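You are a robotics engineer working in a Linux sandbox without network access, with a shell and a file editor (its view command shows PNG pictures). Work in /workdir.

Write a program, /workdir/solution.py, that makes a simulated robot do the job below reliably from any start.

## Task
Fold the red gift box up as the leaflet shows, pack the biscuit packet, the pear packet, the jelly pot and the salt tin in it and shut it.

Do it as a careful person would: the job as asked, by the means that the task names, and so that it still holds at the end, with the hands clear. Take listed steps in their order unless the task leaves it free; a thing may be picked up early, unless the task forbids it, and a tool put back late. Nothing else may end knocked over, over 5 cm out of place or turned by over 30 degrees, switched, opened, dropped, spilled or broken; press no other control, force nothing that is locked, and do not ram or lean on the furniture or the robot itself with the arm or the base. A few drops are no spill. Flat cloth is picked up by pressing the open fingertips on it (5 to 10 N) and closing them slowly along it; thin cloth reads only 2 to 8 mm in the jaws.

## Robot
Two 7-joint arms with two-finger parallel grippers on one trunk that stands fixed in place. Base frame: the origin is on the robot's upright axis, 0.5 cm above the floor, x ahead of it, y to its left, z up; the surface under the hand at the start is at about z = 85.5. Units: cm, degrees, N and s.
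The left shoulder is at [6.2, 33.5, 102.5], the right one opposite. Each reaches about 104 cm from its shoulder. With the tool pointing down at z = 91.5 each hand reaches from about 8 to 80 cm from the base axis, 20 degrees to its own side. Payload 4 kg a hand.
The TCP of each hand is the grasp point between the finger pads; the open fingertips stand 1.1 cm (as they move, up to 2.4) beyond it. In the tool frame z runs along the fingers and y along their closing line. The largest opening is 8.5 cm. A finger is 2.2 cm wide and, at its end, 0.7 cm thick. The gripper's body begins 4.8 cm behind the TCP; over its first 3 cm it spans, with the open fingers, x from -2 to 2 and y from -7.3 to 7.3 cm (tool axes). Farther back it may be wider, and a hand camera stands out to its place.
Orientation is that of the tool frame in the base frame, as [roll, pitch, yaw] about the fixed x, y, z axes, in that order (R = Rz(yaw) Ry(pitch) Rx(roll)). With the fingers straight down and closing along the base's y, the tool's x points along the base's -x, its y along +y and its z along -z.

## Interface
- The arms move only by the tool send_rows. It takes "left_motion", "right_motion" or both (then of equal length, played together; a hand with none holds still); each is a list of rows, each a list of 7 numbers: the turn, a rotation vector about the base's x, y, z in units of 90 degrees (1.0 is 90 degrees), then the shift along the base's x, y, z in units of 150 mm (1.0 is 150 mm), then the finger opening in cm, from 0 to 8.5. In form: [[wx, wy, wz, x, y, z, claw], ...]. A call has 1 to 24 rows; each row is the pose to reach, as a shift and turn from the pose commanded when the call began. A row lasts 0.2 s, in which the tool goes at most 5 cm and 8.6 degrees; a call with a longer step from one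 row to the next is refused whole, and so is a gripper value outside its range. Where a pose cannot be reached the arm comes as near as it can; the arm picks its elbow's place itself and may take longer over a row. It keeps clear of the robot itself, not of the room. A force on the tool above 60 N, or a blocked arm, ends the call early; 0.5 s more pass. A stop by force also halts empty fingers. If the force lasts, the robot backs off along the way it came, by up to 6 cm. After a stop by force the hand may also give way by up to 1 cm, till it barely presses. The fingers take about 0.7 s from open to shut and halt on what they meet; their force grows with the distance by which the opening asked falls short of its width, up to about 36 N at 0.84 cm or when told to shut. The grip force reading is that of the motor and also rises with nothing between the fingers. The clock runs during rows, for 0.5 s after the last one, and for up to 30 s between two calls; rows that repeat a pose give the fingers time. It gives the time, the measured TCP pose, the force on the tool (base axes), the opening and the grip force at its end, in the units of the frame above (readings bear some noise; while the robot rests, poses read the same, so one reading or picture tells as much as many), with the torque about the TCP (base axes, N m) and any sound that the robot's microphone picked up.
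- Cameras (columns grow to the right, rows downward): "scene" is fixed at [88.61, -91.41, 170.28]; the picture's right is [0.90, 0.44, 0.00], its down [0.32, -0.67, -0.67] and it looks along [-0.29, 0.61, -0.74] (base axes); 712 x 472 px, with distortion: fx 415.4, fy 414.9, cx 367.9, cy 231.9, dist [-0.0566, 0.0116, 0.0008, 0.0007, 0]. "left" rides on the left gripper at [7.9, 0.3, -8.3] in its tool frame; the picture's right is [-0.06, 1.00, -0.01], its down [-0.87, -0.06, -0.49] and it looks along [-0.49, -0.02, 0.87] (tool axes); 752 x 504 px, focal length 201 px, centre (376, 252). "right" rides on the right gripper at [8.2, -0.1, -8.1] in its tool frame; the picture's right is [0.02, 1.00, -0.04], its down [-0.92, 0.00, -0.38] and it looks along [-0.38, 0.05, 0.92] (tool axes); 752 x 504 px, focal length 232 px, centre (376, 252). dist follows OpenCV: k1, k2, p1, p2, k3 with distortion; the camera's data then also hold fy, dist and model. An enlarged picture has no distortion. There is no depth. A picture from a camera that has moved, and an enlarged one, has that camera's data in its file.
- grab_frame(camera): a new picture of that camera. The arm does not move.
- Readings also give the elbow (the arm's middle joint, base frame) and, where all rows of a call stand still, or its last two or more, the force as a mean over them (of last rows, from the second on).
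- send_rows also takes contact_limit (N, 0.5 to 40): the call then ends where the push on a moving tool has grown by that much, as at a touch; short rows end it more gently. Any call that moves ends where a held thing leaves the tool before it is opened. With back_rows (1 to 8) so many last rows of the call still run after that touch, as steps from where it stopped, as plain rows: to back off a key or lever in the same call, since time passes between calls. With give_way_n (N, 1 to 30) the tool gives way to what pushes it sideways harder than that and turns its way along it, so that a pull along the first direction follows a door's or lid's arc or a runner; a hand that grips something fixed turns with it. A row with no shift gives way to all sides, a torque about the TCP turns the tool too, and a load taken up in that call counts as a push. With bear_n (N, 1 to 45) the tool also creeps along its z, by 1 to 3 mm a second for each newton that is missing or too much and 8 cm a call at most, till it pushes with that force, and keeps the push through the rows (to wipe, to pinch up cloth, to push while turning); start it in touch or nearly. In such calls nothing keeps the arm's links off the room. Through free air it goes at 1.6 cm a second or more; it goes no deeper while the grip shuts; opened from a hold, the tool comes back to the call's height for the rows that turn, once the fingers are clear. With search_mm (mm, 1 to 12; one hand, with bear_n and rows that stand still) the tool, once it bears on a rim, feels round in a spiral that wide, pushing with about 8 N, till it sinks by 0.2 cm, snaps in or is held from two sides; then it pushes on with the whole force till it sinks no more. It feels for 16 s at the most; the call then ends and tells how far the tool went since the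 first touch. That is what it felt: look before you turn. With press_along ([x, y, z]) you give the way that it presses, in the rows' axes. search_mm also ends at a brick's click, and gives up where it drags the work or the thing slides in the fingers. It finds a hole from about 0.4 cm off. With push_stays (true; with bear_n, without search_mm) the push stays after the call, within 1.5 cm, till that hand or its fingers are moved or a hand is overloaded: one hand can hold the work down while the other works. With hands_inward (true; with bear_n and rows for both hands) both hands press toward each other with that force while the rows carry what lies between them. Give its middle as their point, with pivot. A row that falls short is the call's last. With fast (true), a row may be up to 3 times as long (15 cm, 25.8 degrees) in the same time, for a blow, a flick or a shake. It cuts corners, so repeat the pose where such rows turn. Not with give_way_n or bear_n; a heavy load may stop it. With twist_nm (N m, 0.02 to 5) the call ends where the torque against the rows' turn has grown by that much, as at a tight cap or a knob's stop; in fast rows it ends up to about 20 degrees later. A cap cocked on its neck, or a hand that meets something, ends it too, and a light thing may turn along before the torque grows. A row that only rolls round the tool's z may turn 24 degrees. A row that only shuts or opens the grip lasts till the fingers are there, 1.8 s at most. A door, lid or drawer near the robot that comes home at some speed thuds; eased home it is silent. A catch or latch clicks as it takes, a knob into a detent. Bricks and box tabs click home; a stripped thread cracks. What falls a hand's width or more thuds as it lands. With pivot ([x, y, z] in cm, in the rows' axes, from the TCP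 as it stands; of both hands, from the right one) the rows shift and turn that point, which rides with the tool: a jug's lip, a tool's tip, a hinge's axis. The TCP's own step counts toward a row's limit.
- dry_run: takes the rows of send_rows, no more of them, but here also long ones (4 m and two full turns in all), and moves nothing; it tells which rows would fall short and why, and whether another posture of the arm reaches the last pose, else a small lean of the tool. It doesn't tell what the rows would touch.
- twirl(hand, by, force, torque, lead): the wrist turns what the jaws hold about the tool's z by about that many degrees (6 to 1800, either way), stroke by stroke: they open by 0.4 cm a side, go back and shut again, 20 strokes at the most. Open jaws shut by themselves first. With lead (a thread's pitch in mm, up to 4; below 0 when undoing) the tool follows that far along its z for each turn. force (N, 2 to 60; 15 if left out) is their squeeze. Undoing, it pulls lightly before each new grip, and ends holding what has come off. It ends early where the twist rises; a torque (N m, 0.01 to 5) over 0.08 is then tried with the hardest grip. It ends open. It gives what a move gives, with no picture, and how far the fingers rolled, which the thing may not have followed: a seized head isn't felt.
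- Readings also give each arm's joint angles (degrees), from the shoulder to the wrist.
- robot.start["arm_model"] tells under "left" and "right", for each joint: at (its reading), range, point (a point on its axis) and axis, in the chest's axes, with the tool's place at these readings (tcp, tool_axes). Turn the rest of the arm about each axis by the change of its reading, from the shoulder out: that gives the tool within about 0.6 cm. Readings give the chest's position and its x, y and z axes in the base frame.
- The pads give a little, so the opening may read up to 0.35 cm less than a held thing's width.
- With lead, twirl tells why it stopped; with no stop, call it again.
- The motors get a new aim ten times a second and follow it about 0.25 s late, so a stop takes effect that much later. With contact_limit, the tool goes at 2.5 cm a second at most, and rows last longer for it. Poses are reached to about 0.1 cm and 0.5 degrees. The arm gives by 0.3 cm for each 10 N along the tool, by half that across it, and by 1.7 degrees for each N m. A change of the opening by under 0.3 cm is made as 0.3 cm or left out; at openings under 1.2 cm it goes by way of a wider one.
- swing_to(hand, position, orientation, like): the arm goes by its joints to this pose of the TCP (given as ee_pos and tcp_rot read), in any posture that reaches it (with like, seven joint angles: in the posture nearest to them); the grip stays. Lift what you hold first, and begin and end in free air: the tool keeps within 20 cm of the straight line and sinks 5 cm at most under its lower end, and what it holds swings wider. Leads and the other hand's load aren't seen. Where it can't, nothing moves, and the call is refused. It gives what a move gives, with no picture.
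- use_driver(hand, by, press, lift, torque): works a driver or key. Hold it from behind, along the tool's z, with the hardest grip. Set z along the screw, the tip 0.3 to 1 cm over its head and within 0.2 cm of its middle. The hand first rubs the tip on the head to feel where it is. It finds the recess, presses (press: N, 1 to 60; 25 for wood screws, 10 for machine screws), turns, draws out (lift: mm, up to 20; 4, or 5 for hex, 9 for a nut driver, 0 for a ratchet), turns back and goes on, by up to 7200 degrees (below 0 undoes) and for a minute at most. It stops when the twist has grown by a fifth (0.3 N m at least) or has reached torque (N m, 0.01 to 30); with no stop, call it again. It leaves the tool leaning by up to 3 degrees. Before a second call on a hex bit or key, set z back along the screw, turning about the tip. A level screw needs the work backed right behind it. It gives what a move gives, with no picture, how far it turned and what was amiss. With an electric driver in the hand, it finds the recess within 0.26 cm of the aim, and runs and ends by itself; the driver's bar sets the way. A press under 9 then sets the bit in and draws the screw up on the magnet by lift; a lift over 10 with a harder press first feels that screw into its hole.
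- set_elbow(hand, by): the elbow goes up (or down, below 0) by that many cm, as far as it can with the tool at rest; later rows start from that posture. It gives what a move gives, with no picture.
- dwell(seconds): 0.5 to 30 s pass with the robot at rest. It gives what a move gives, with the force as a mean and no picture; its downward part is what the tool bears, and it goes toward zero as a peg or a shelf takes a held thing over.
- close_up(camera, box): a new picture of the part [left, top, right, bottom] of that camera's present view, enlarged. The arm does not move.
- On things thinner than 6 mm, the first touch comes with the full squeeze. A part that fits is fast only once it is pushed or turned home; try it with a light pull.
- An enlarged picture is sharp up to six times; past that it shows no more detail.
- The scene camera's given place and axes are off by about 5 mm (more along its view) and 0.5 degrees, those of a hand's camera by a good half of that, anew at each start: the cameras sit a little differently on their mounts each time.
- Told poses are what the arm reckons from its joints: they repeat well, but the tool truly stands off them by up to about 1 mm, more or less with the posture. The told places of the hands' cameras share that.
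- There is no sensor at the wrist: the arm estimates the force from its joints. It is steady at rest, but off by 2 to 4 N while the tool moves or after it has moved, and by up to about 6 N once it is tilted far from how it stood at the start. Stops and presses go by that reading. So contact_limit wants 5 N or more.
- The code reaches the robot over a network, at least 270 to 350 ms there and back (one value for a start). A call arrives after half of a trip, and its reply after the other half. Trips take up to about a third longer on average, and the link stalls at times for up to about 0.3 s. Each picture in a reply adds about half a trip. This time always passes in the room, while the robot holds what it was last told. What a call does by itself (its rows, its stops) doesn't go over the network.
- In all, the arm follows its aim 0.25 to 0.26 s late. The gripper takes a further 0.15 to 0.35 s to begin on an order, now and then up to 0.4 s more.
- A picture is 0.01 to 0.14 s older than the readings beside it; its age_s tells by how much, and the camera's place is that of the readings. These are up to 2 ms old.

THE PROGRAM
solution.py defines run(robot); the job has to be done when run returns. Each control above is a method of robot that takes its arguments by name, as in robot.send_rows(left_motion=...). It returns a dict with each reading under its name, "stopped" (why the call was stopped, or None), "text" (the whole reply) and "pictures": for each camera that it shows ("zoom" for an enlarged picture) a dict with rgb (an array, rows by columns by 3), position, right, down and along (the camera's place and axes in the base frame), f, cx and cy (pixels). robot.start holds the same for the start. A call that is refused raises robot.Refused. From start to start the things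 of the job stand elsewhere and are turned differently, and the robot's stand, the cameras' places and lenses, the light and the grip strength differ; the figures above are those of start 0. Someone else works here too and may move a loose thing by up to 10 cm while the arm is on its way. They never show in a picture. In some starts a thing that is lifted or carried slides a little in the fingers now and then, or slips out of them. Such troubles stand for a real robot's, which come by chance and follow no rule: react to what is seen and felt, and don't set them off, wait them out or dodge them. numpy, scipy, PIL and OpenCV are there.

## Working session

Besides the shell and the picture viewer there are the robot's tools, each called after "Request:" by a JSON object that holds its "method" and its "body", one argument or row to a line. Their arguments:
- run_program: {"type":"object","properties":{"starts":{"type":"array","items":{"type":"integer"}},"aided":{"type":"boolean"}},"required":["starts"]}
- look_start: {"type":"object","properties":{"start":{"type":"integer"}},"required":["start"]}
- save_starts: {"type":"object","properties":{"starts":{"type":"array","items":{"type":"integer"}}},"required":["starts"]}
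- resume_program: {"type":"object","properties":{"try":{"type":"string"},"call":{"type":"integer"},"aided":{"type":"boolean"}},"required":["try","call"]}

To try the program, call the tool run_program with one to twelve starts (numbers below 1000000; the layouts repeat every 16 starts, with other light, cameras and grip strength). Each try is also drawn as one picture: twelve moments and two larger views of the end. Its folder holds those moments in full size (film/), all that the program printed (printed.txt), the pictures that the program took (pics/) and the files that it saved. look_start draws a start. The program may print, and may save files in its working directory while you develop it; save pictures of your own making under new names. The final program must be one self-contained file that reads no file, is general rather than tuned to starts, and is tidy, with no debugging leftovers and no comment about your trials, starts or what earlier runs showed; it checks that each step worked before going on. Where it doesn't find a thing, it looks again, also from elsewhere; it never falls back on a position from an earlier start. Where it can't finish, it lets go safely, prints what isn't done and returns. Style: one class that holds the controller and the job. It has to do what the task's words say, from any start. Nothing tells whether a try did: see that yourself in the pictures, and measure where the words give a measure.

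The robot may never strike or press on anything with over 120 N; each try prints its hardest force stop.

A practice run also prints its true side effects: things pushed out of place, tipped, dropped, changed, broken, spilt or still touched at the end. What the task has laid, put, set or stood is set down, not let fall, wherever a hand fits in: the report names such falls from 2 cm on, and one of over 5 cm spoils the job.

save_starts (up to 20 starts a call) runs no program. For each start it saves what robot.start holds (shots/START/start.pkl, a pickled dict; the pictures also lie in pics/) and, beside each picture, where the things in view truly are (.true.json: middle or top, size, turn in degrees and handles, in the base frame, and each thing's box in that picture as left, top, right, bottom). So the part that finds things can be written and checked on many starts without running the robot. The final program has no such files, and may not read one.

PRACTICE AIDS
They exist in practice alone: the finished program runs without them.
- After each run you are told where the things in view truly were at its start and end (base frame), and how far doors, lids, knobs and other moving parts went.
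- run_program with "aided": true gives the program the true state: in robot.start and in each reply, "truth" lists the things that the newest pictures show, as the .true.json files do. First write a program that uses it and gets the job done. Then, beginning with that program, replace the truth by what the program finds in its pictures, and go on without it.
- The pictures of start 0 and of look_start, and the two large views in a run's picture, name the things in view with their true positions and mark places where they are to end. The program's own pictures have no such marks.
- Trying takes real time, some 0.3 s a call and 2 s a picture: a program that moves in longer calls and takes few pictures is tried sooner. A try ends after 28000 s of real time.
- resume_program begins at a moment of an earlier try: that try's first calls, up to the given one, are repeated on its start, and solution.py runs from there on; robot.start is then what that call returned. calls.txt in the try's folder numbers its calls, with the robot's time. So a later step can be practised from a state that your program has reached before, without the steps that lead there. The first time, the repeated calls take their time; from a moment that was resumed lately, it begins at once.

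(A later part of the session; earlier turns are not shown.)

Request:
{"method": "run_program", "body": {
  "starts": [74,83,91,92,96,97,98,100,105,109,110,111],
  "aided": true
}}

```text
start 74: the program ran to its end; ended at 938 s after 436 calls; force stops 0; side effects: none; picture: runs/063_start74/film.png
truly, at the start (base frame, cm): red gift box middle [49.6, -19.5, 86.0], turned -122.0 degrees; biscuit packet middle [55.8, 22.8, 88.3], turned -122.0 degrees; red gift box inside top [50.0, -19.7, 86.1], turned -122.0 degrees; pear packet middle [52.1, 14.1, 88.3], turned 145.0 degrees; jelly pot middle [46.6, 22.7, 88.7], turned 173.0 degrees; salt tin middle [44.6, 16.8, 88.4], turned 17.0 degrees; red gift box front wall middle [42.0, -14.8, 86.0], turned to 0.0 degrees (shut 90.0, open 0.0); red gift box right front ear middle [35.5, -25.5, 86.0], turned to -0.0 degrees (shut 90.0, open 0.0); red gift box left front ear middle [48.7, -4.2, 86.0], turned to -0.0 degrees (shut 90.0, open 0.0); serving board middle [49.5, 19.5, 86.5], turned -101.0 degrees; red gift box right outer wall middle [42.8, -30.5, 86.0], turned to 0.0 degrees (shut 90.0, open 0.0); red gift box left outer wall middle [56.5, -8.4, 86.0], turned to 0.0 degrees (shut 90.0, open 0.0); red gift box right wall top middle [41.2, -33.2, 86.0], turned to 0.0 degrees (shut 90.0, open 0.0); red gift box left wall top middle [58.1, -5.8, 86.0], turned to 0.0 degrees (shut 90.0, open 0.0); red gift box right inner wall middle [39.5, -35.8, 86.0], turned to 0.0 degrees (shut 90.0, open 0.0); red gift box back wall middle [57.3, -24.2, 86.0], turned to -0.0 degrees (shut 90.0, open 0.0)
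truly, at the end (base frame, cm): serving board middle [49.5, 19.5, 86.5], turned -101.0 degrees; red gift box left wall top middle [52.7, -2.4, 91.8], turned to 90.1 degrees (shut 90.0, open 0.0); red gift box left outer wall middle [52.7, -2.2, 88.9], turned to 89.6 degrees (shut 90.0, open 0.0); red gift box left inner wall middle [52.7, -2.7, 89.0], turned to 89.9 degrees (shut 90.0, open 0.0); red gift box left lid wing middle [52.6, -3.2, 89.4], turned to 95.0 degrees (shut 90.0, open 0.0); red gift box right wall top middle [52.2, -22.2, 91.8], turned to 90.9 degrees (shut 90.0, open 0.0); red gift box right lid wing middle [52.1, -21.4, 89.4], turned to 92.4 degrees (shut 90.0, open 0.0); red gift box right outer wall middle [52.2, -22.4, 88.9], turned to 89.6 degrees (shut 90.0, open 0.0); red gift box right inner wall middle [52.2, -21.9, 89.0], turned to 89.4 degrees (shut 90.0, open 0.0); juice glass middle [70.4, 11.2, 90.2], turned 99.0 degrees; juice glass middle [69.0, 3.1, 90.2], turned 58.0 degrees; red gift box lid middle [52.5, -12.3, 91.6], turned to 91.3 degrees (shut 90.0, open 0.0); red gift box front wall middle [46.3, -12.1, 88.9], turned to 89.5 degrees (shut 90.0, open 0.0); red gift box tuck flap middle [46.5, -12.2, 88.8], turned to 88.2 degrees (shut 90.0, open 0.0); red gift box back wall middle [58.5, -12.4, 88.9], turned to 90.7 degrees (shut 90.0, open 0.0); walnut middle [62.3, -51.3, 87.8], turned 137.0 degrees
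truly, parts that move: red gift box front wall turns from 90 (shut) to 0 (open) degrees: 0 at the start, 0 to 150.9 on the way, 89.5 at the end; red gift box right front ear turns from 90 (shut) to 0 (open) degrees: -0 at the start, -30.9 to 150.1 on the way, 89.5 at the end; red gift box left front ear turns from 90 (shut) to 0 (open) degrees: -0 at the start, -30.9 to 150.2 on the way, 89.5 at the end; red gift box right outer wall turns from 90 (shut) to 0 (open) degrees: 0 at the start, 0 to 90.4 on the way, 89.6 at the end; red gift box left outer wall turns from 90 (shut) to 0 (open) degrees: 0 at the start, -0.2 to 90.4 on the way, 89.6 at the end; red gift box right wall top turns from 90 (shut) to 0 (open) degrees: 0 at the start, 0 to 103.9 on the way, 90.9 at the end; red gift box left wall top turns from 90 (shut) to 0 (open) degrees: 0 at the start, 0 to 103.6 on the way, 90.1 at the end; red gift box right inner wall turns from 90 (shut) to 0 (open) degrees: 0 at the start, 0 to 94.9 on the way, 89.4 at the end
The box is folded, packed and shut.

start 83: the program ran to its end; ended at 961 s after 422 calls; force stops 0; side effects: none; picture: runs/063_start83/film.png
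truly, at the start (base frame, cm): red gift box middle [46.0, -26.4, 85.3], turned -127.0 degrees; biscuit packet middle [48.1, 15.7, 87.7], turned 84.0 degrees; red gift box inside top [46.4, -26.6, 85.4], turned -127.0 degrees; pear packet middle [40.2, 18.8, 87.7], turned -20.0 degrees; jelly pot middle [40.8, 8.8, 88.0], turned 2.0 degrees; salt tin middle [47.2, 7.8, 87.7], turned 45.0 degrees; serving board middle [44.2, 12.7, 85.8], turned 3.0 degrees; red gift box front wall middle [38.9, -20.9, 85.3], turned to 0.0 degrees (shut 90.0, open 0.0); red gift box left front ear middle [46.6, -11.0, 85.3], turned to -0.0 degrees (shut 90.0, open 0.0); red gift box right front ear middle [31.4, -31.0, 85.3], turned to -0.0 degrees (shut 90.0, open 0.0); red gift box left outer wall middle [53.9, -16.0, 85.3], turned to 0.0 degrees (shut 90.0, open 0.0); red gift box left wall top middle [55.8, -13.5, 85.3], turned to 0.0 degrees (shut 90.0, open 0.0); raclette cheese slice middle [39.5, 36.6, 86.1]; juice glass middle [61.4, 11.2, 89.6], turned 91.0 degrees; red gift box right outer wall middle [38.2, -36.7, 85.3], turned to 0.0 degrees (shut 90.0, open 0.0); cheese plate middle [43.3, 36.3, 85.7], turned 86.0 degrees
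truly, at the end (base frame, cm): serving board middle [44.2, 12.7, 85.8], turned 3.0 degrees; juice glass middle [61.4, 11.2, 89.6], turned 91.0 degrees; red gift box left wall top middle [54.0, -8.7, 91.2], turned to 89.8 degrees (shut 90.0, open 0.0); juice glass middle [61.8, -0.8, 89.6], turned 78.0 degrees; red gift box right wall top middle [49.6, -28.0, 91.2], turned to 89.9 degrees (shut 90.0, open 0.0); red gift box left outer wall middle [54.0, -8.5, 88.3], turned to 89.6 degrees (shut 90.0, open 0.0); red gift box left inner wall middle [53.9, -9.0, 88.3], turned to 90.2 degrees (shut 90.0, open 0.0); red gift box left lid wing middle [53.7, -9.5, 88.8], turned to 94.9 degrees (shut 90.0, open 0.0); red gift box right lid wing middle [49.7, -27.2, 88.8], turned to 94.3 degrees (shut 90.0, open 0.0); red gift box right outer wall middle [49.5, -28.2, 88.3], turned to 89.6 degrees (shut 90.0, open 0.0); red gift box right inner wall middle [49.6, -27.8, 88.3], turned to 90.4 degrees (shut 90.0, open 0.0); red gift box lid middle [51.8, -18.4, 90.9], turned to 91.5 degrees (shut 90.0, open 0.0); red gift box front wall middle [45.8, -17.0, 88.2], turned to 89.5 degrees (shut 90.0, open 0.0); red gift box tuck flap middle [46.0, -17.1, 88.1], turned to 88.0 degrees (shut 90.0, open 0.0); red gift box back wall middle [57.7, -19.7, 88.3], turned to 90.5 degrees (shut 90.0, open 0.0); orange half middle [75.3, 1.4, 88.3], turned 86.0 degrees
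truly, parts that move: red gift box front wall turns from 90 (shut) to 0 (open) degrees: 0 at the start, 0 to 152.6 on the way, 89.5 at the end; red gift box left front ear turns from 90 (shut) to 0 (open) degrees: -0 at the start, -39.1 to 150.9 on the way, 89.5 at the end; red gift box right front ear turns from 90 (shut) to 0 (open) degrees: -0 at the start, -39.1 to 149.6 on the way, 89.5 at the end; red gift box left outer wall turns from 90 (shut) to 0 (open) degrees: 0 at the start, -0.1 to 90.4 on the way, 89.6 at the end; red gift box left wall top turns from 90 (shut) to 0 (open) degrees: 0 at the start, 0 to 103.6 on the way, 89.8 at the end; red gift box right outer wall turns from 90 (shut) to 0 (open) degrees: 0 at the start, 0 to 90.4 on the way, 89.6 at the end; red gift box left inner wall turns from 90 (shut) to 0 (open) degrees: 0 at the start, 0 to 106.1 on the way, 90.2 at the end; red gift box right wall top turns from 90 (shut) to 0 (open) degrees: 0 at the start, 0 to 103.8 on the way, 89.9 at the end
The box is folded, packed and shut.

start 91: the program ran to its end; ended at 968 s after 416 calls; force stops 0; side effects: none; picture: runs/063_start91/film.png
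truly, at the start (base frame, cm): red gift box middle [48.5, -30.5, 86.4], turned -67.0 degrees; biscuit packet middle [47.3, 15.3, 89.0], turned -75.0 degrees; red gift box inside top [48.9, -30.3, 86.5], turned -67.0 degrees; pear packet middle [49.0, 7.7, 88.8], turned 12.0 degrees; jelly pot middle [37.2, 15.1, 89.2], turned 94.0 degrees; salt tin middle [37.3, 3.6, 88.9], turned -84.0 degrees; serving board middle [42.5, 11.2, 87.0], turned -79.0 degrees; red gift box left outer wall middle [43.6, -18.5, 86.4], turned to 0.0 degrees (shut 90.0, open 0.0); red gift box left front ear middle [35.6, -22.3, 86.4], turned to -0.0 degrees (shut 90.0, open 0.0); red gift box left wall top middle [42.4, -15.6, 86.4], turned to 0.0 degrees (shut 90.0, open 0.0); juice glass middle [63.4, 12.4, 90.7], turned 99.0 degrees; red gift box left inner wall middle [41.2, -12.7, 86.4], turned to 0.0 degrees (shut 90.0, open 0.0); red gift box left back ear middle [51.9, -15.5, 86.4], turned to 0.0 degrees (shut 90.0, open 0.0); red gift box front wall middle [40.3, -33.9, 86.4], turned to 0.0 degrees (shut 90.0, open 0.0); raclette cheese slice middle [43.9, 33.0, 87.2]; cheese plate middle [40.1, 33.1, 86.8], turned 89.0 degrees
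truly, at the end (base frame, cm): serving board middle [42.5, 11.2, 87.0], turned -79.0 degrees; red gift box left wall top middle [52.1, -11.0, 92.2], turned to 92.4 degrees (shut 90.0, open 0.0); juice glass middle [63.4, 12.4, 90.7], turned 99.0 degrees; juice glass middle [62.0, -3.9, 90.7], turned 83.0 degrees; red gift box left outer wall middle [52.2, -10.8, 89.4], turned to 89.6 degrees (shut 90.0, open 0.0); red gift box right wall top middle [46.5, -29.9, 92.3], turned to 90.1 degrees (shut 90.0, open 0.0); red gift box left lid wing middle [51.8, -11.7, 89.9], turned to 92.2 degrees (shut 90.0, open 0.0); red gift box left inner wall middle [52.0, -11.2, 89.4], turned to 87.6 degrees (shut 90.0, open 0.0); red gift box right lid wing middle [46.6, -29.2, 89.9], turned to 92.4 degrees (shut 90.0, open 0.0); red gift box right outer wall middle [46.4, -30.2, 89.4], turned to 89.6 degrees (shut 90.0, open 0.0); red gift box right inner wall middle [46.6, -29.7, 89.4], turned to 90.2 degrees (shut 90.0, open 0.0); red gift box lid middle [49.4, -20.5, 92.0], turned to 91.5 degrees (shut 90.0, open 0.0); red gift box front wall middle [43.4, -18.7, 89.3], turned to 89.6 degrees (shut 90.0, open 0.0); red gift box tuck flap middle [43.6, -18.8, 89.2], turned to 88.0 degrees (shut 90.0, open 0.0); red gift box back wall middle [55.1, -22.2, 89.4], turned to 90.5 degrees (shut 90.0, open 0.0); orange half middle [74.1, 8.5, 89.5], turned 89.0 degrees
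truly, parts that move: red gift box left outer wall turns from 90 (shut) to 0 (open) degrees: 0 at the start, 0 to 90.6 on the way, 89.6 at the end; red gift box left front ear turns from 90 (shut) to 0 (open) degrees: -0 at the start, -30.7 to 158.5 on the way, 89.5 at the end; red gift box left wall top turns from 90 (shut) to 0 (open) degrees: 0 at the start, 0 to 103.4 on the way, 92.4 at the end; red gift box left inner wall turns from 90 (shut) to 0 (open) degrees: 0 at the start, 0 to 102.8 on the way, 87.6 at the end; red gift box left back ear turns from 90 (shut) to 0 (open) degrees: 0 at the start, 0 to 153.6 on the way, 89.5 at the end; red gift box front wall turns from 90 (shut) to 0 (open) degrees: 0 at the start, 0 to 150.8 on the way, 89.6 at the end; red gift box right front ear turns from 90 (shut) to 0 (open) degrees: -0 at the start, -30.7 to 149.5 on the way, 89.5 at the end; red gift box right outer wall turns from 90 (shut) to 0 (open) degrees: 0 at the start, 0 to 90.4 on the way, 89.6 at the end
The box is folded, packed and shut.

start 92: the program ran to its end; ended at 964 s after 438 calls; force stops 0; side effects: none; picture: runs/063_start92/film.png
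truly, at the start (base frame, cm): red gift box middle [46.3, -19.7, 86.2], turned -86.0 degrees; biscuit packet middle [40.4, 19.9, 88.7], turned 139.0 degrees; red gift box inside top [46.7, -19.7, 86.3], turned -86.0 degrees; pear packet middle [40.0, 10.1, 88.4], turned 7.0 degrees; jelly pot middle [48.8, 9.9, 89.0], turned 89.0 degrees; salt tin middle [49.5, 17.2, 88.7], turned 173.0 degrees; serving board middle [44.6, 14.1, 86.7], turned 82.0 degrees; red gift box left inner wall middle [45.1, -0.6, 86.2], turned to 0.0 degrees (shut 90.0, open 0.0); juice glass middle [63.1, 19.8, 90.4], turned 98.0 degrees; red gift box left wall top middle [45.3, -3.6, 86.2], turned to 0.0 degrees (shut 90.0, open 0.0); juice glass middle [63.2, 3.5, 90.4], turned 84.0 degrees; red gift box front wall middle [37.4, -20.3, 86.2], turned to 0.0 degrees (shut 90.0, open 0.0); red gift box left outer wall middle [45.5, -6.8, 86.2], turned to 0.0 degrees (shut 90.0, open 0.0); red gift box right front ear middle [38.3, -32.8, 86.2], turned to -0.0 degrees (shut 90.0, open 0.0); red gift box left front ear middle [36.7, -7.8, 86.2], turned to -0.0 degrees (shut 90.0, open 0.0); red gift box left back ear middle [54.4, -6.7, 86.2], turned to 0.0 degrees (shut 90.0, open 0.0)
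truly, at the end (base frame, cm): serving board middle [44.6, 14.1, 86.7], turned 82.0 degrees; red gift box left wall top middle [49.6, -6.0, 92.0], turned to 90.7 degrees (shut 90.0, open 0.0); red gift box left outer wall middle [49.6, -5.8, 89.1], turned to 89.6 degrees (shut 90.0, open 0.0); red gift box left inner wall middle [49.6, -6.3, 89.2], turned to 89.3 degrees (shut 90.0, open 0.0); red gift box left lid wing middle [49.5, -6.8, 89.6], turned to 94.4 degrees (shut 90.0, open 0.0); red gift box right wall top middle [49.5, -25.8, 92.0], turned to 90.5 degrees (shut 90.0, open 0.0); juice glass middle [63.2, 3.5, 90.4], turned 84.0 degrees; red gift box right lid wing middle [49.4, -25.0, 89.6], turned to 92.5 degrees (shut 90.0, open 0.0); juice glass middle [63.1, 19.8, 90.4], turned 98.0 degrees; red gift box right outer wall middle [49.5, -26.0, 89.1], turned to 89.6 degrees (shut 90.0, open 0.0); red gift box right inner wall middle [49.5, -25.5, 89.2], turned to 89.8 degrees (shut 90.0, open 0.0); red gift box lid middle [49.6, -15.9, 91.8], turned to 91.5 degrees (shut 90.0, open 0.0); red gift box front wall middle [43.4, -15.8, 89.1], turned to 89.5 degrees (shut 90.0, open 0.0); red gift box back wall middle [55.6, -15.9, 89.1], turned to 90.5 degrees (shut 90.0, open 0.0); walnut middle [63.3, -50.5, 88.0], turned 143.0 degrees; orange half middle [76.0, 7.6, 89.2], turned 90.0 degrees
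truly, parts that move: red gift box left inner wall turns from 90 (shut) to 0 (open) degrees: 0 at the start, 0 to 106.4 on the way, 89.3 at the end; red gift box left wall top turns from 90 (shut) to 0 (open) degrees: 0 at the start, 0 to 103.4 on the way, 90.7 at the end; red gift box front wall turns from 90 (shut) to 0 (open) degrees: 0 at the start, 0 to 149.2 on the way, 89.5 at the end; red gift box left outer wall turns from 90 (shut) to 0 (open) degrees: 0 at the start, 0 to 90.7 on the way, 89.6 at the end; red gift box right front ear turns from 90 (shut) to 0 (open) degrees: -0 at the start, -27.7 to 148.5 on the way, 89.5 at the end; red gift box left front ear turns from 90 (shut) to 0 (open) degrees: -0 at the start, -27.7 to 156.5 on the way, 89.5 at the end; red gift box left back ear turns from 90 (shut) to 0 (open) degrees: 0 at the start, 0 to 152 on the way, 89.6 at the end; red gift box right outer wall turns from 90 (shut) to 0 (open) degrees: 0 at the start, 0 to 90.4 on the way, 89.6 at the end
The box is folded, packed and shut.

start 96: the program ran to its end; ended at 969 s after 429 calls; force stops 0; side effects: none; picture: runs/063_start96/film.png
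truly, at the start (base frame, cm): red gift box middle [51.0, -11.0, 85.6], turned -90.0 degrees; biscuit packet middle [57.9, 25.7, 88.0], turned 13.0 degrees; red gift box inside top [51.4, -11.0, 85.7], turned -90.0 degrees; pear packet middle [58.0, 16.9, 87.9], turned 37.0 degrees; jelly pot middle [49.5, 16.2, 88.5], turned 45.0 degrees; salt tin middle [47.8, 25.2, 88.0], turned 12.0 degrees; red gift box front wall middle [42.0, -11.0, 85.6], turned to 0.0 degrees (shut 90.0, open 0.0); red gift box right front ear middle [42.1, -23.5, 85.6], turned to -0.0 degrees (shut 90.0, open 0.0); red gift box right outer wall middle [50.9, -24.0, 85.6], turned to 0.0 degrees (shut 90.0, open 0.0); red gift box right wall top middle [50.9, -27.1, 85.6], turned to 0.0 degrees (shut 90.0, open 0.0); red gift box left front ear middle [42.2, 1.6, 85.6], turned to -0.0 degrees (shut 90.0, open 0.0); red gift box back wall middle [60.0, -11.1, 85.6], turned to -0.0 degrees (shut 90.0, open 0.0); red gift box right inner wall middle [50.9, -30.2, 85.6], turned to 0.0 degrees (shut 90.0, open 0.0); red gift box left outer wall middle [51.1, 2.0, 85.6], turned to 0.0 degrees (shut 90.0, open 0.0); red gift box right back ear middle [59.8, -23.6, 85.6], turned to 0.0 degrees (shut 90.0, open 0.0); red gift box left wall top middle [51.1, 5.1, 85.6], turned to 0.0 degrees (shut 90.0, open 0.0)
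truly, at the end (base frame, cm): red gift box left wall top middle [50.7, 0.6, 91.4], turned to 90.3 degrees (shut 90.0, open 0.0); serving board middle [55.1, 21.7, 86.1], turned -98.0 degrees; red gift box left outer wall middle [50.7, 0.8, 88.5], turned to 89.6 degrees (shut 90.0, open 0.0); red gift box left inner wall middle [50.7, 0.4, 88.6], turned to 89.7 degrees (shut 90.0, open 0.0); red gift box left lid wing middle [50.6, -0.1, 89.0], turned to 93.7 degrees (shut 90.0, open 0.0); red gift box right wall top middle [50.7, -19.1, 91.4], turned to 90.9 degrees (shut 90.0, open 0.0); red gift box right lid wing middle [50.6, -18.4, 89.0], turned to 91.6 degrees (shut 90.0, open 0.0); red gift box right outer wall middle [50.7, -19.4, 88.5], turned to 89.6 degrees (shut 90.0, open 0.0); red gift box right inner wall middle [50.7, -18.9, 88.6], turned to 89.4 degrees (shut 90.0, open 0.0); juice glass middle [69.8, 7.0, 89.6], turned 113.0 degrees; red gift box lid middle [50.8, -9.3, 91.2], turned to 91.5 degrees (shut 90.0, open 0.0); red gift box front wall middle [44.6, -9.3, 88.5], turned to 89.5 degrees (shut 90.0, open 0.0); red gift box tuck flap middle [44.8, -9.3, 88.4], turned to 88.0 degrees (shut 90.0, open 0.0); juice glass middle [73.9, 21.6, 89.6], turned 98.0 degrees; red gift box back wall middle [56.8, -9.3, 88.5], turned to 90.5 degrees (shut 90.0, open 0.0); walnut middle [65.1, -47.9, 87.4], turned 136.0 degrees
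truly, parts that move: red gift box front wall turns from 90 (shut) to 0 (open) degrees: 0 at the start, 0 to 150.8 on the way, 89.5 at the end; red gift box right front ear turns from 90 (shut) to 0 (open) degrees: -0 at the start, -30.7 to 149.9 on the way, 89.5 at the end; red gift box right outer wall turns from 90 (shut) to 0 (open) degrees: 0 at the start, 0 to 90.4 on the way, 89.6 at the end; red gift box right wall top turns from 90 (shut) to 0 (open) degrees: 0 at the start, 0 to 103.7 on the way, 90.9 at the end; red gift box left front ear turns from 90 (shut) to 0 (open) degrees: -0 at the start, -30.7 to 156.1 on the way, 89.5 at the end; red gift box back wall turns from 90 (shut) to 0 (open) degrees: -0 at the start, -0 to 91.8 on the way, 90.5 at the end; red gift box right inner wall turns from 90 (shut) to 0 (open) degrees: 0 at the start, 0 to 105.6 on the way, 89.4 at the end; red gift box left outer wall turns from 90 (shut) to 0 (open) degrees: 0 at the start, 0 to 90.4 on the way, 89.6 at the end
The box is folded, packed and shut.

start 97: the program ran to its end; ended at 348 s after 173 calls; force stops 1, the hardest at 60 N; side effects: none; picture: runs/063_start97/film.png
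truly, at the start (base frame, cm): red gift box middle [44.8, -17.8, 85.6], turned -115.0 degrees; biscuit packet middle [51.8, 12.4, 88.1], turned -133.0 degrees; red gift box inside top [45.2, -18.0, 85.7], turned -115.0 degrees; pear packet middle [52.6, 23.0, 88.0], turned 176.0 degrees; jelly pot middle [42.5, 24.2, 88.3], turned 106.0 degrees; salt tin middle [41.9, 13.4, 88.1], turned 12.0 degrees; red gift box front wall middle [36.7, -13.9, 85.6], turned to 0.0 degrees (shut 90.0, open 0.0); red gift box back wall middle [53.0, -21.7, 85.6], turned to -0.0 degrees (shut 90.0, open 0.0); red gift box left outer wall middle [50.4, -6.1, 85.6], turned to 0.0 degrees (shut 90.0, open 0.0); red gift box left front ear middle [42.2, -2.7, 85.6], turned to -0.0 degrees (shut 90.0, open 0.0); red gift box right outer wall middle [39.2, -29.5, 85.6], turned to 0.0 degrees (shut 90.0, open 0.0); red gift box left wall top middle [51.7, -3.2, 85.6], turned to 0.0 degrees (shut 90.0, open 0.0); red gift box right front ear middle [31.4, -25.3, 85.6], turned to -0.0 degrees (shut 90.0, open 0.0); red gift box left back ear middle [58.2, -10.3, 85.6], turned to 0.0 degrees (shut 90.0, open 0.0); red gift box right wall top middle [37.9, -32.4, 85.6], turned to 0.0 degrees (shut 90.0, open 0.0); red gift box right back ear middle [47.4, -32.9, 85.6], turned to 0.0 degrees (shut 90.0, open 0.0)
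truly, at the end (base frame, cm): red gift box middle [57.0, -18.5, 85.6], turned -62.0 degrees; biscuit packet middle [51.8, 12.4, 88.1], turned -133.0 degrees; red gift box inside top [57.4, -18.3, 85.7], turned -62.0 degrees; jelly pot middle [42.5, 24.2, 88.3], turned 106.0 degrees; salt tin middle [41.9, 13.4, 88.1], turned 12.0 degrees; red gift box front wall middle [49.7, -22.4, 87.5], turned to 39.9 degrees (shut 90.0, open 0.0); red gift box left front ear middle [43.9, -11.3, 87.4], turned to 0.1 degrees (shut 90.0, open 0.0); red gift box left outer wall middle [50.9, -7.0, 85.6], turned to 0.0 degrees (shut 90.0, open 0.0); red gift box left wall top middle [49.4, -4.3, 85.6], turned to 0.0 degrees (shut 90.0, open 0.0); red gift box back wall middle [65.0, -14.3, 85.6], turned to -0.0 degrees (shut 90.0, open 0.0); red gift box right back ear middle [70.7, -25.5, 85.6], turned to 0.1 degrees (shut 90.0, open 0.0); red gift box left back ear middle [58.9, -3.3, 85.7], turned to 1.1 degrees (shut 90.0, open 0.0); red gift box left inner wall middle [48.0, -1.6, 85.6], turned to -0.0 degrees (shut 90.0, open 0.0); red gift box right lid wing middle [78.4, -20.1, 85.6], turned to 0.0 degrees (shut 90.0, open 0.0); red gift box right front ear middle [55.6, -33.5, 87.4], turned to -0.0 degrees (shut 90.0, open 0.0); red gift box right outer wall middle [63.1, -30.0, 85.6], turned to -0.0 degrees (shut 90.0, open 0.0)
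truly, parts that move: red gift box front wall turns from 90 (shut) to 0 (open) degrees: 0 at the start, 0 to 72 on the way, 39.9 at the end; red gift box back wall turns from 90 (shut) to 0 (open) degrees: -0 at the start, -0 to 0.4 on the way, -0 at the end; red gift box left outer wall turns from 90 (shut) to 0 (open) degrees: 0 at the start, 0 to 0.7 on the way, 0 at the end; red gift box left front ear turns from 90 (shut) to 0 (open) degrees: -0 at the start, -0 to 0.1 on the way, 0.1 at the end; red gift box right outer wall turns from 90 (shut) to 0 (open) degrees: 0 at the start, 0 to 0.6 on the way, -0 at the end; red gift box left wall top turns from 90 (shut) to 0 (open) degrees: 0 at the start, 0 to 0 on the way, 0 at the end; red gift box right front ear turns from 90 (shut) to 0 (open) degrees: -0 at the start, -0 to -0 on the way, -0 at the end; red gift box left back ear turns from 90 (shut) to 0 (open) degrees: 0 at the start, 0 to 1.3 on the way, 1.1 at the end
Stopped: the back wall doesn't come up. Not done: fold its walls, crease its lid, make room for packing, pack the biscuit packet, pack the pear packet, pack the jelly pot, pack the salt tin, shut the box.

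start 98: the program ran to its end; ended at 1027 s after 449 calls; force stops 0; side effects: none; picture: runs/063_start98/film.png
truly, at the start (base frame, cm): red gift box middle [42.5, -22.0, 86.6], turned -99.0 degrees; biscuit packet middle [53.6, 4.9, 88.9], turned 146.0 degrees; red gift box inside top [42.9, -22.0, 86.7], turned -99.0 degrees; pear packet middle [44.0, 7.4, 88.9], turned 95.0 degrees; jelly pot middle [54.5, 16.2, 89.4], turned 53.0 degrees; salt tin middle [47.8, 19.2, 89.1], turned 7.0 degrees; serving board middle [50.8, 11.2, 87.1], turned 169.0 degrees; red gift box left inner wall middle [45.5, -3.0, 86.6], turned to 0.0 degrees (shut 90.0, open 0.0); juice glass middle [64.0, 1.9, 90.8], turned 73.0 degrees; red gift box left wall top middle [45.0, -6.0, 86.6], turned to 0.0 degrees (shut 90.0, open 0.0); juice glass middle [67.7, 16.6, 90.8], turned 104.0 degrees; red gift box front wall middle [33.7, -20.6, 86.6], turned to 0.0 degrees (shut 90.0, open 0.0); red gift box left outer wall middle [44.5, -9.1, 86.6], turned to 0.0 degrees (shut 90.0, open 0.0); red gift box left front ear middle [35.7, -8.2, 86.6], turned to -0.0 degrees (shut 90.0, open 0.0); red gift box left back ear middle [53.2, -10.9, 86.6], turned to 0.0 degrees (shut 90.0, open 0.0); red gift box right front ear middle [31.8, -33.0, 86.6], turned to -0.0 degrees (shut 90.0, open 0.0)
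truly, at the end (base frame, cm): juice glass middle [64.0, 1.9, 90.8], turned 73.0 degrees; serving board middle [51.0, 11.7, 87.1], turned 168.0 degrees; red gift box left wall top middle [49.6, -11.5, 92.4], turned to 90.3 degrees (shut 90.0, open 0.0); red gift box left outer wall middle [49.8, -11.3, 89.5], turned to 89.6 degrees (shut 90.0, open 0.0); red gift box left inner wall middle [49.4, -11.7, 89.5], turned to 89.7 degrees (shut 90.0, open 0.0); red gift box left lid wing middle [49.0, -12.0, 90.0], turned to 93.6 degrees (shut 90.0, open 0.0); juice glass middle [67.7, 16.6, 90.8], turned 104.0 degrees; red gift box right wall top middle [35.8, -25.6, 92.4], turned to 89.8 degrees (shut 90.0, open 0.0); red gift box right lid wing middle [36.1, -25.2, 90.0], turned to 87.9 degrees (shut 90.0, open 0.0); red gift box right outer wall middle [35.6, -25.8, 89.5], turned to 89.6 degrees (shut 90.0, open 0.0); red gift box right inner wall middle [36.0, -25.4, 89.5], turned to 90.5 degrees (shut 90.0, open 0.0); orange half middle [77.4, 5.8, 89.6], turned 85.0 degrees; red gift box lid middle [42.7, -18.6, 92.2], turned to 91.4 degrees (shut 90.0, open 0.0); red gift box front wall middle [38.3, -14.3, 89.4], turned to 89.4 degrees (shut 90.0, open 0.0); red gift box tuck flap middle [38.5, -14.4, 89.3], turned to 88.1 degrees (shut 90.0, open 0.0); red gift box back wall middle [47.0, -22.8, 89.5], turned to 90.6 degrees (shut 90.0, open 0.0)
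truly, parts that move: red gift box left inner wall turns from 90 (shut) to 0 (open) degrees: 0 at the start, -0.8 to 106.4 on the way, 89.7 at the end; red gift box left wall top turns from 90 (shut) to 0 (open) degrees: 0 at the start, -0.9 to 103.6 on the way, 90.3 at the end; red gift box front wall turns from 90 (shut) to 0 (open) degrees: 0 at the start, 0 to 151.2 on the way, 89.4 at the end; red gift box left outer wall turns from 90 (shut) to 0 (open) degrees: 0 at the start, -0.6 to 90.9 on the way, 89.6 at the end; red gift box left front ear turns from 90 (shut) to 0 (open) degrees: -0 at the start, -32.8 to 150.4 on the way, 89.5 at the end; red gift box left back ear turns from 90 (shut) to 0 (open) degrees: 0 at the start, 0 to 153 on the way, 89.5 at the end; red gift box right front ear turns from 90 (shut) to 0 (open) degrees: -0 at the start, -32.8 to 150.1 on the way, 89.5 at the end; red gift box back wall turns from 90 (shut) to 0 (open) degrees: -0 at the start, -0 to 91.8 on the way, 90.6 at the end
The box is folded, packed and shut.

start 100: the program ran to its end; ended at 989 s after 443 calls; force stops 0; side effects: none; picture: runs/063_start100/film.png
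truly, at the start (base frame, cm): red gift box middle [57.2, -29.8, 85.4], turned -92.0 degrees; biscuit packet middle [62.2, 14.5, 87.9], turned -105.0 degrees; red gift box inside top [57.6, -29.8, 85.5], turned -92.0 degrees; pear packet middle [57.5, 5.9, 87.7], turned 65.0 degrees; jelly pot middle [52.7, 18.9, 88.1], turned 28.0 degrees; salt tin middle [52.2, 7.4, 87.7], turned -125.0 degrees; red gift box front wall middle [48.2, -29.5, 85.4], turned to 0.0 degrees (shut 90.0, open 0.0); red gift box left front ear middle [48.8, -16.9, 85.4], turned to -0.0 degrees (shut 90.0, open 0.0); red gift box right front ear middle [47.9, -42.0, 85.4], turned to -0.0 degrees (shut 90.0, open 0.0); serving board middle [57.0, 11.2, 85.9], turned -102.0 degrees; red gift box left outer wall middle [57.6, -16.8, 85.4], turned to 0.0 degrees (shut 90.0, open 0.0); red gift box left wall top middle [57.7, -13.7, 85.4], turned to 0.0 degrees (shut 90.0, open 0.0); red gift box left inner wall middle [57.8, -10.6, 85.4], turned to 0.0 degrees (shut 90.0, open 0.0); red gift box right outer wall middle [56.7, -42.8, 85.4], turned to 0.0 degrees (shut 90.0, open 0.0); red gift box right wall top middle [56.6, -45.9, 85.4], turned to 0.0 degrees (shut 90.0, open 0.0); red gift box back wall middle [66.2, -30.1, 85.4], turned to -0.0 degrees (shut 90.0, open 0.0)
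truly, at the end (base frame, cm): serving board middle [57.0, 11.2, 85.9], turned -102.0 degrees; red gift box left wall top middle [57.6, -9.5, 91.2], turned to 92.3 degrees (shut 90.0, open 0.0); red gift box right wall top middle [50.6, -28.0, 91.2], turned to 89.4 degrees (shut 90.0, open 0.0); red gift box left outer wall middle [57.7, -9.3, 88.3], turned to 89.6 degrees (shut 90.0, open 0.0); red gift box left inner wall middle [57.5, -9.7, 88.3], turned to 87.7 degrees (shut 90.0, open 0.0); red gift box left lid wing middle [57.3, -10.2, 88.8], turned to 94.8 degrees (shut 90.0, open 0.0); juice glass middle [72.7, 4.6, 89.5], turned 54.0 degrees; red gift box right lid wing middle [50.8, -27.3, 88.8], turned to 92.8 degrees (shut 90.0, open 0.0); red gift box right outer wall middle [50.6, -28.2, 88.3], turned to 89.6 degrees (shut 90.0, open 0.0); red gift box right inner wall middle [50.7, -27.7, 88.3], turned to 90.9 degrees (shut 90.0, open 0.0); juice glass middle [75.2, 15.4, 89.5], turned 123.0 degrees; red gift box lid middle [54.2, -18.7, 91.0], turned to 91.4 degrees (shut 90.0, open 0.0); red gift box front wall middle [48.4, -16.6, 88.2], turned to 89.5 degrees (shut 90.0, open 0.0); red gift box tuck flap middle [48.6, -16.6, 88.1], turned to 88.1 degrees (shut 90.0, open 0.0); red gift box back wall middle [59.8, -20.9, 88.3], turned to 90.6 degrees (shut 90.0, open 0.0); walnut middle [66.9, -54.9, 87.1], turned 136.0 degrees
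truly, parts that move: red gift box front wall turns from 90 (shut) to 0 (open) degrees: 0 at the start, 0 to 148.8 on the way, 89.5 at the end; red gift box left front ear turns from 90 (shut) to 0 (open) degrees: -0 at the start, -27.1 to 148.9 on the way, 89.5 at the end; red gift box right front ear turns from 90 (shut) to 0 (open) degrees: -0 at the start, -27.1 to 147 on the way, 89.5 at the end; red gift box left outer wall turns from 90 (shut) to 0 (open) degrees: 0 at the start, 0 to 90.4 on the way, 89.6 at the end; red gift box left wall top turns from 90 (shut) to 0 (open) degrees: 0 at the start, 0 to 103.8 on the way, 92.3 at the end; red gift box left inner wall turns from 90 (shut) to 0 (open) degrees: 0 at the start, 0 to 106.7 on the way, 87.7 at the end; red gift box right outer wall turns from 90 (shut) to 0 (open) degrees: 0 at the start, 0 to 90.4 on the way, 89.6 at the end; red gift box right wall top turns from 90 (shut) to 0 (open) degrees: 0 at the start, 0 to 103.8 on the way, 89.4 at the end
The box is folded, packed and shut.

start 105: the program ran to its end; ended at 1034 s after 468 calls; force stops 0; side effects: gb stars broken; picture: runs/063_start105/film.png
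truly, at the start (base frame, cm): red gift box middle [52.1, -17.2, 85.9], turned -95.0 degrees; biscuit packet middle [54.0, 11.8, 88.3], turned -38.0 degrees; red gift box inside top [52.5, -17.2, 86.0], turned -95.0 degrees; pear packet middle [62.6, 14.0, 88.2], turned -149.0 degrees; jelly pot middle [60.0, 21.8, 88.7], turned 1.0 degrees; salt tin middle [51.2, 24.5, 88.2], turned -26.0 degrees; red gift box front wall middle [43.1, -16.5, 85.9], turned to 0.0 degrees (shut 90.0, open 0.0); red gift box left front ear middle [44.3, -4.0, 85.9], turned to 0.0 degrees (shut 90.0, open 0.0); serving board middle [57.7, 17.6, 86.4], turned -177.0 degrees; raclette cheese slice middle [54.4, 38.9, 86.6]; red gift box left outer wall middle [53.1, -4.2, 85.9], turned to 0.0 degrees (shut 90.0, open 0.0); red gift box right front ear middle [42.3, -29.0, 85.9], turned to 0.0 degrees (shut 90.0, open 0.0); red gift box left wall top middle [53.4, -1.1, 85.9], turned to 0.0 degrees (shut 90.0, open 0.0); red gift box left inner wall middle [53.6, 2.0, 85.9], turned to 0.0 degrees (shut 90.0, open 0.0); cheese plate middle [58.2, 38.6, 86.2], turned 86.0 degrees; raclette cheese slice middle [62.0, 38.3, 86.6]
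truly, at the end (base frame, cm): red gift box left wall top middle [54.1, -3.4, 91.7], turned to 91.5 degrees (shut 90.0, open 0.0); serving board middle [57.7, 17.6, 86.4], turned -177.0 degrees; red gift box left outer wall middle [54.1, -3.2, 88.8], turned to 89.6 degrees (shut 90.0, open 0.0); red gift box right wall top middle [52.5, -23.1, 91.7], turned to 90.0 degrees (shut 90.0, open 0.0); red gift box left lid wing middle [54.0, -4.2, 89.3], turned to 93.2 degrees (shut 90.0, open 0.0); red gift box left inner wall middle [54.1, -3.7, 88.8], turned to 88.3 degrees (shut 90.0, open 0.0); red gift box right lid wing middle [52.5, -22.3, 89.3], turned to 94.0 degrees (shut 90.0, open 0.0); red gift box right outer wall middle [52.5, -23.3, 88.8], turned to 89.6 degrees (shut 90.0, open 0.0); red gift box right inner wall middle [52.6, -22.9, 88.9], turned to 90.3 degrees (shut 90.0, open 0.0); red gift box lid middle [53.4, -13.3, 91.5], turned to 91.2 degrees (shut 90.0, open 0.0); red gift box front wall middle [47.2, -12.8, 88.8], turned to 89.7 degrees (shut 90.0, open 0.0); red gift box tuck flap middle [47.4, -12.8, 88.7], turned to 88.3 degrees (shut 90.0, open 0.0); red gift box back wall middle [59.4, -13.8, 88.8], turned to 90.8 degrees (shut 90.0, open 0.0); juice glass middle [75.0, 17.5, 90.4], turned 31.0 degrees; raclette cheese slice middle [54.4, 38.9, 86.6]; cheese plate middle [58.2, 38.6, 86.2], turned 86.0 degrees
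truly, parts that move: red gift box front wall turns from 90 (shut) to 0 (open) degrees: 0 at the start, -1.7 to 153.5 on the way, 89.7 at the end; red gift box left front ear turns from 90 (shut) to 0 (open) degrees: 0 at the start, -43.2 to 150.7 on the way, 89.5 at the end; red gift box left outer wall turns from 90 (shut) to 0 (open) degrees: 0 at the start, -0.2 to 90.4 on the way, 89.6 at the end; red gift box right front ear turns from 90 (shut) to 0 (open) degrees: 0 at the start, -43.2 to 151.6 on the way, 89.5 at the end; red gift box left wall top turns from 90 (shut) to 0 (open) degrees: 0 at the start, 0 to 103.7 on the way, 91.5 at the end; red gift box left inner wall turns from 90 (shut) to 0 (open) degrees: 0 at the start, 0 to 106.3 on the way, 88.3 at the end; red gift box right outer wall turns from 90 (shut) to 0 (open) degrees: 0 at the start, 0 to 90.4 on the way, 89.6 at the end; red gift box back wall turns from 90 (shut) to 0 (open) degrees: -0 at the start, -0 to 91.8 on the way, 90.8 at the end
The box is folded, packed and shut.

start 109: the program ran to its end; ended at 250 s after 91 calls; force stops 0; side effects: none; picture: runs/063_start109/film.png
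truly, at the start (base frame, cm): red gift box middle [52.7, -26.4, 85.4], turned -99.0 degrees; biscuit packet middle [61.4, 11.3, 87.8], turned -118.0 degrees; red gift box inside top [53.1, -26.5, 85.5], turned -99.0 degrees; pear packet middle [63.5, 2.0, 87.7], turned 163.0 degrees; jelly pot middle [54.2, 9.9, 88.2], turned -23.0 degrees; salt tin middle [55.0, 4.0, 87.9], turned -147.0 degrees; red gift box front wall middle [43.8, -25.0, 85.4], turned to 0.0 degrees (shut 90.0, open 0.0); red gift box left front ear middle [45.9, -12.7, 85.4], turned to -0.0 degrees (shut 90.0, open 0.0); serving board middle [59.4, 7.4, 85.9], turned -88.0 degrees; red gift box left outer wall middle [54.7, -13.6, 85.4], turned to 0.0 degrees (shut 90.0, open 0.0); red gift box right front ear middle [42.0, -37.5, 85.4], turned to -0.0 degrees (shut 90.0, open 0.0); raclette cheese slice middle [50.9, 34.6, 86.1]; red gift box left wall top middle [55.2, -10.5, 85.4], turned to 0.0 degrees (shut 90.0, open 0.0); cheese plate middle [54.7, 34.4, 85.7], turned 88.0 degrees; red gift box left inner wall middle [55.6, -7.4, 85.4], turned to 0.0 degrees (shut 90.0, open 0.0); red gift box right outer wall middle [50.7, -39.3, 85.4], turned to 0.0 degrees (shut 90.0, open 0.0)
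truly, at the end (base frame, cm): red gift box middle [55.7, -26.6, 85.4], turned -98.0 degrees; biscuit packet middle [61.4, 11.3, 87.8], turned -118.0 degrees; red gift box inside top [56.1, -26.7, 85.5], turned -98.0 degrees; pear packet middle [63.5, 2.0, 87.7], turned 163.0 degrees; jelly pot middle [54.2, 9.9, 88.2], turned -23.0 degrees; salt tin middle [55.0, 4.0, 87.9], turned -147.0 degrees; red gift box left outer wall middle [57.4, -13.7, 85.4], turned to 0.0 degrees (shut 90.0, open 0.0); red gift box left wall top middle [57.8, -10.6, 85.4], turned to -0.0 degrees (shut 90.0, open 0.0); red gift box left back ear middle [66.1, -15.4, 85.4], turned to 0.1 degrees (shut 90.0, open 0.0); red gift box left inner wall middle [58.3, -7.6, 85.4], turned to -0.0 degrees (shut 90.0, open 0.0); red gift box left front ear middle [48.6, -13.0, 85.5], turned to 0.0 degrees (shut 90.0, open 0.0); red gift box back wall middle [64.6, -27.8, 85.4], turned to -0.0 degrees (shut 90.0, open 0.0); red gift box front wall middle [46.8, -25.4, 85.5], turned to 1.1 degrees (shut 90.0, open 0.0); red gift box right front ear middle [45.2, -37.9, 85.5], turned to -0.0 degrees (shut 90.0, open 0.0); red gift box right outer wall middle [53.9, -39.5, 85.4], turned to 0.0 degrees (shut 90.0, open 0.0); red gift box left lid wing middle [75.2, -17.7, 85.4], turned to 0.0 degrees (shut 90.0, open 0.0)
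truly, parts that move: red gift box front wall turns from 90 (shut) to 0 (open) degrees: 0 at the start, 0 to 1.3 on the way, 1.1 at the end; red gift box left front ear turns from 90 (shut) to 0 (open) degrees: -0 at the start, -0 to -0 on the way, 0 at the end; red gift box left outer wall turns from 90 (shut) to 0 (open) degrees: 0 at the start, 0 to 0 on the way, 0 at the end; red gift box right front ear turns from 90 (shut) to 0 (open) degrees: -0 at the start, -0 to -0 on the way, -0 at the end; red gift box left wall top turns from 90 (shut) to 0 (open) degrees: 0 at the start, 0 to 0 on the way, -0 at the end; red gift box left inner wall turns from 90 (shut) to 0 (open) degrees: 0 at the start, 0 to 0 on the way, -0 at the end; red gift box right outer wall turns from 90 (shut) to 0 (open) degrees: 0 at the start, 0 to 0 on the way, 0 at the end; red gift box back wall turns from 90 (shut) to 0 (open) degrees: -0 at the start, -0 to -0 on the way, -0 at the end
Stopped: the right front ear panel doesn't stay folded. Not done: fold its walls, crease its lid, make room for packing, pack the biscuit packet, pack the pear packet, pack the jelly pot, pack the salt tin, shut the box.

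start 110: the program ran to its end; ended at 1017 s after 455 calls; force stops 0; side effects: none; picture: runs/063_start110/film.png
truly, at the start (base frame, cm): red gift box middle [54.8, -33.6, 86.7], turned -114.0 degrees; biscuit packet middle [51.1, 11.8, 89.0], turned 42.0 degrees; red gift box inside top [55.1, -33.8, 86.8], turned -114.0 degrees; pear packet middle [57.1, 8.6, 89.1], turned -123.0 degrees; jelly pot middle [53.1, -0.1, 89.5], turned -129.0 degrees; salt tin middle [45.0, 1.3, 89.2], turned -50.0 degrees; red gift box front wall middle [46.6, -30.0, 86.7], turned to 0.0 degrees (shut 90.0, open 0.0); red gift box right front ear middle [41.6, -41.5, 86.7], turned to -0.0 degrees (shut 90.0, open 0.0); red gift box left front ear middle [51.8, -18.6, 86.7], turned to -0.0 degrees (shut 90.0, open 0.0); serving board middle [51.9, 4.6, 87.2], turned -20.0 degrees; raclette cheese slice middle [47.9, 27.3, 87.5]; red gift box right outer wall middle [49.5, -45.5, 86.7], turned to 0.0 degrees (shut 90.0, open 0.0); red gift box left outer wall middle [60.1, -21.8, 86.7], turned to 0.0 degrees (shut 90.0, open 0.0); cheese plate middle [51.6, 27.0, 87.1], turned 85.0 degrees; red gift box right wall top middle [48.2, -48.4, 86.7], turned to 0.0 degrees (shut 90.0, open 0.0); red gift box left wall top middle [61.3, -18.9, 86.7], turned to 0.0 degrees (shut 90.0, open 0.0)
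truly, at the end (base frame, cm): juice glass middle [73.2, 3.9, 91.0], turned 93.0 degrees; juice glass middle [71.8, -7.6, 91.0], turned 101.0 degrees; red gift box left wall top middle [63.1, -15.2, 92.6], turned to 90.1 degrees (shut 90.0, open 0.0); red gift box left outer wall middle [63.3, -15.1, 89.7], turned to 89.6 degrees (shut 90.0, open 0.0); red gift box left inner wall middle [63.0, -15.4, 89.7], turned to 89.9 degrees (shut 90.0, open 0.0); red gift box left lid wing middle [62.6, -15.7, 90.2], turned to 93.4 degrees (shut 90.0, open 0.0); serving board middle [51.9, 4.6, 87.2], turned -20.0 degrees; orange half middle [84.0, 0.1, 89.7], turned 85.0 degrees; red gift box right wall top middle [49.7, -29.7, 92.6], turned to 89.5 degrees (shut 90.0, open 0.0); breakfast board middle [83.9, -1.1, 87.3], turned 85.0 degrees; orange half middle [83.3, -8.1, 89.7], turned 85.0 degrees; orange half middle [84.7, 8.3, 89.7], turned 85.0 degrees; red gift box right lid wing middle [50.1, -29.1, 90.2], turned to 94.1 degrees (shut 90.0, open 0.0); red gift box right outer wall middle [49.5, -29.9, 89.7], turned to 89.6 degrees (shut 90.0, open 0.0); red gift box right inner wall middle [49.8, -29.5, 89.7], turned to 90.8 degrees (shut 90.0, open 0.0); red gift box lid middle [56.4, -22.5, 92.3], turned to 91.4 degrees (shut 90.0, open 0.0)
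truly, parts that move: red gift box front wall turns from 90 (shut) to 0 (open) degrees: 0 at the start, 0 to 151.6 on the way, 89.8 at the end; red gift box right front ear turns from 90 (shut) to 0 (open) degrees: -0 at the start, -34.8 to 148 on the way, 89.5 at the end; red gift box left front ear turns from 90 (shut) to 0 (open) degrees: -0 at the start, -34.8 to 150.4 on the way, 89.5 at the end; red gift box right outer wall turns from 90 (shut) to 0 (open) degrees: 0 at the start, 0 to 90.4 on the way, 89.6 at the end; red gift box left outer wall turns from 90 (shut) to 0 (open) degrees: 0 at the start, -0.1 to 90.4 on the way, 89.6 at the end; red gift box right wall top turns from 90 (shut) to 0 (open) degrees: 0 at the start, 0 to 103.5 on the way, 89.5 at the end; red gift box left wall top turns from 90 (shut) to 0 (open) degrees: 0 at the start, 0 to 103.5 on the way, 90.1 at the end; red gift box left inner wall turns from 90 (shut) to 0 (open) degrees: 0 at the start, 0 to 106.9 on the way, 89.9 at the end
The box is folded, packed and shut.

start 111: the program ran to its end; ended at 977 s after 445 calls; force stops 0; side effects: none; picture: runs/063_start111/film.png
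truly, at the start (base frame, cm): red gift box middle [57.9, -8.7, 86.6], turned -84.0 degrees; biscuit packet middle [63.3, 31.3, 89.0], turned -157.0 degrees; red gift box inside top [58.3, -8.7, 86.7], turned -84.0 degrees; pear packet middle [60.6, 23.4, 88.9], turned 138.0 degrees; jelly pot middle [51.2, 27.3, 89.4], turned 54.0 degrees; salt tin middle [53.5, 35.8, 89.1], turned -86.0 degrees; red gift box front wall middle [49.0, -9.6, 86.6], turned to 0.0 degrees (shut 90.0, open 0.0); red gift box left front ear middle [47.8, 2.9, 86.6], turned to -0.0 degrees (shut 90.0, open 0.0); red gift box right front ear middle [50.3, -22.1, 86.6], turned to -0.0 degrees (shut 90.0, open 0.0); red gift box left outer wall middle [56.6, 4.2, 86.6], turned to 0.0 degrees (shut 90.0, open 0.0); red gift box right outer wall middle [59.2, -21.6, 86.6], turned to 0.0 degrees (shut 90.0, open 0.0); red gift box left wall top middle [56.3, 7.4, 86.6], turned to 0.0 degrees (shut 90.0, open 0.0); serving board middle [57.1, 28.9, 87.1], turned -103.0 degrees; red gift box right wall top middle [59.5, -24.7, 86.6], turned to 0.0 degrees (shut 90.0, open 0.0); red gift box back wall middle [66.9, -7.8, 86.6], turned to -0.0 degrees (shut 90.0, open 0.0); red gift box left inner wall middle [56.0, 10.4, 86.6], turned to 0.0 degrees (shut 90.0, open 0.0)
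truly, at the end (base frame, cm): serving board middle [57.1, 28.9, 87.1], turned -103.0 degrees; red gift box left wall top middle [59.0, 6.1, 92.4], turned to 90.8 degrees (shut 90.0, open 0.0); red gift box right wall top middle [51.3, -12.1, 92.4], turned to 89.5 degrees (shut 90.0, open 0.0); red gift box left outer wall middle [59.1, 6.3, 89.5], turned to 89.6 degrees (shut 90.0, open 0.0); red gift box left lid wing middle [58.6, 5.5, 90.0], turned to 92.7 degrees (shut 90.0, open 0.0); red gift box left inner wall middle [58.9, 5.9, 89.5], turned to 89.2 degrees (shut 90.0, open 0.0); red gift box right lid wing middle [51.5, -11.3, 90.0], turned to 95.4 degrees (shut 90.0, open 0.0); red gift box right outer wall middle [51.2, -12.3, 89.5], turned to 89.6 degrees (shut 90.0, open 0.0); red gift box right inner wall middle [51.4, -11.8, 89.5], turned to 90.8 degrees (shut 90.0, open 0.0); juice glass middle [76.4, 29.0, 91.1], turned 95.0 degrees; juice glass middle [77.3, 19.0, 91.1], turned 95.0 degrees; red gift box lid middle [55.2, -3.0, 92.2], turned to 91.5 degrees (shut 90.0, open 0.0); red gift box front wall middle [49.5, -0.6, 89.4], turned to 89.4 degrees (shut 90.0, open 0.0); red gift box tuck flap middle [49.7, -0.7, 89.3], turned to 88.0 degrees (shut 90.0, open 0.0); red gift box back wall middle [60.7, -5.3, 89.5], turned to 90.5 degrees (shut 90.0, open 0.0); raclette cheese slice middle [55.1, 50.1, 87.3]
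truly, parts that move: red gift box front wall turns from 90 (shut) to 0 (open) degrees: 0 at the start, 0 to 150.6 on the way, 89.4 at the end; red gift box left front ear turns from 90 (shut) to 0 (open) degrees: -0 at the start, -29.4 to 154.4 on the way, 89.5 at the end; red gift box right front ear turns from 90 (shut) to 0 (open) degrees: -0 at the start, -29.4 to 147.4 on the way, 89.5 at the end; red gift box left outer wall turns from 90 (shut) to 0 (open) degrees: 0 at the start, -0.1 to 90.4 on the way, 89.6 at the end; red gift box right outer wall turns from 90 (shut) to 0 (open) degrees: 0 at the start, 0 to 90.4 on the way, 89.6 at the end; red gift box left wall top turns from 90 (shut) to 0 (open) degrees: 0 at the start, 0 to 103.6 on the way, 90.8 at the end; red gift box right wall top turns from 90 (shut) to 0 (open) degrees: 0 at the start, 0 to 103.7 on the way, 89.5 at the end; red gift box back wall turns from 90 (shut) to 0 (open) degrees: -0 at the start, -0 to 91.8 on the way, 90.5 at the end
The box is folded, packed and shut.
```

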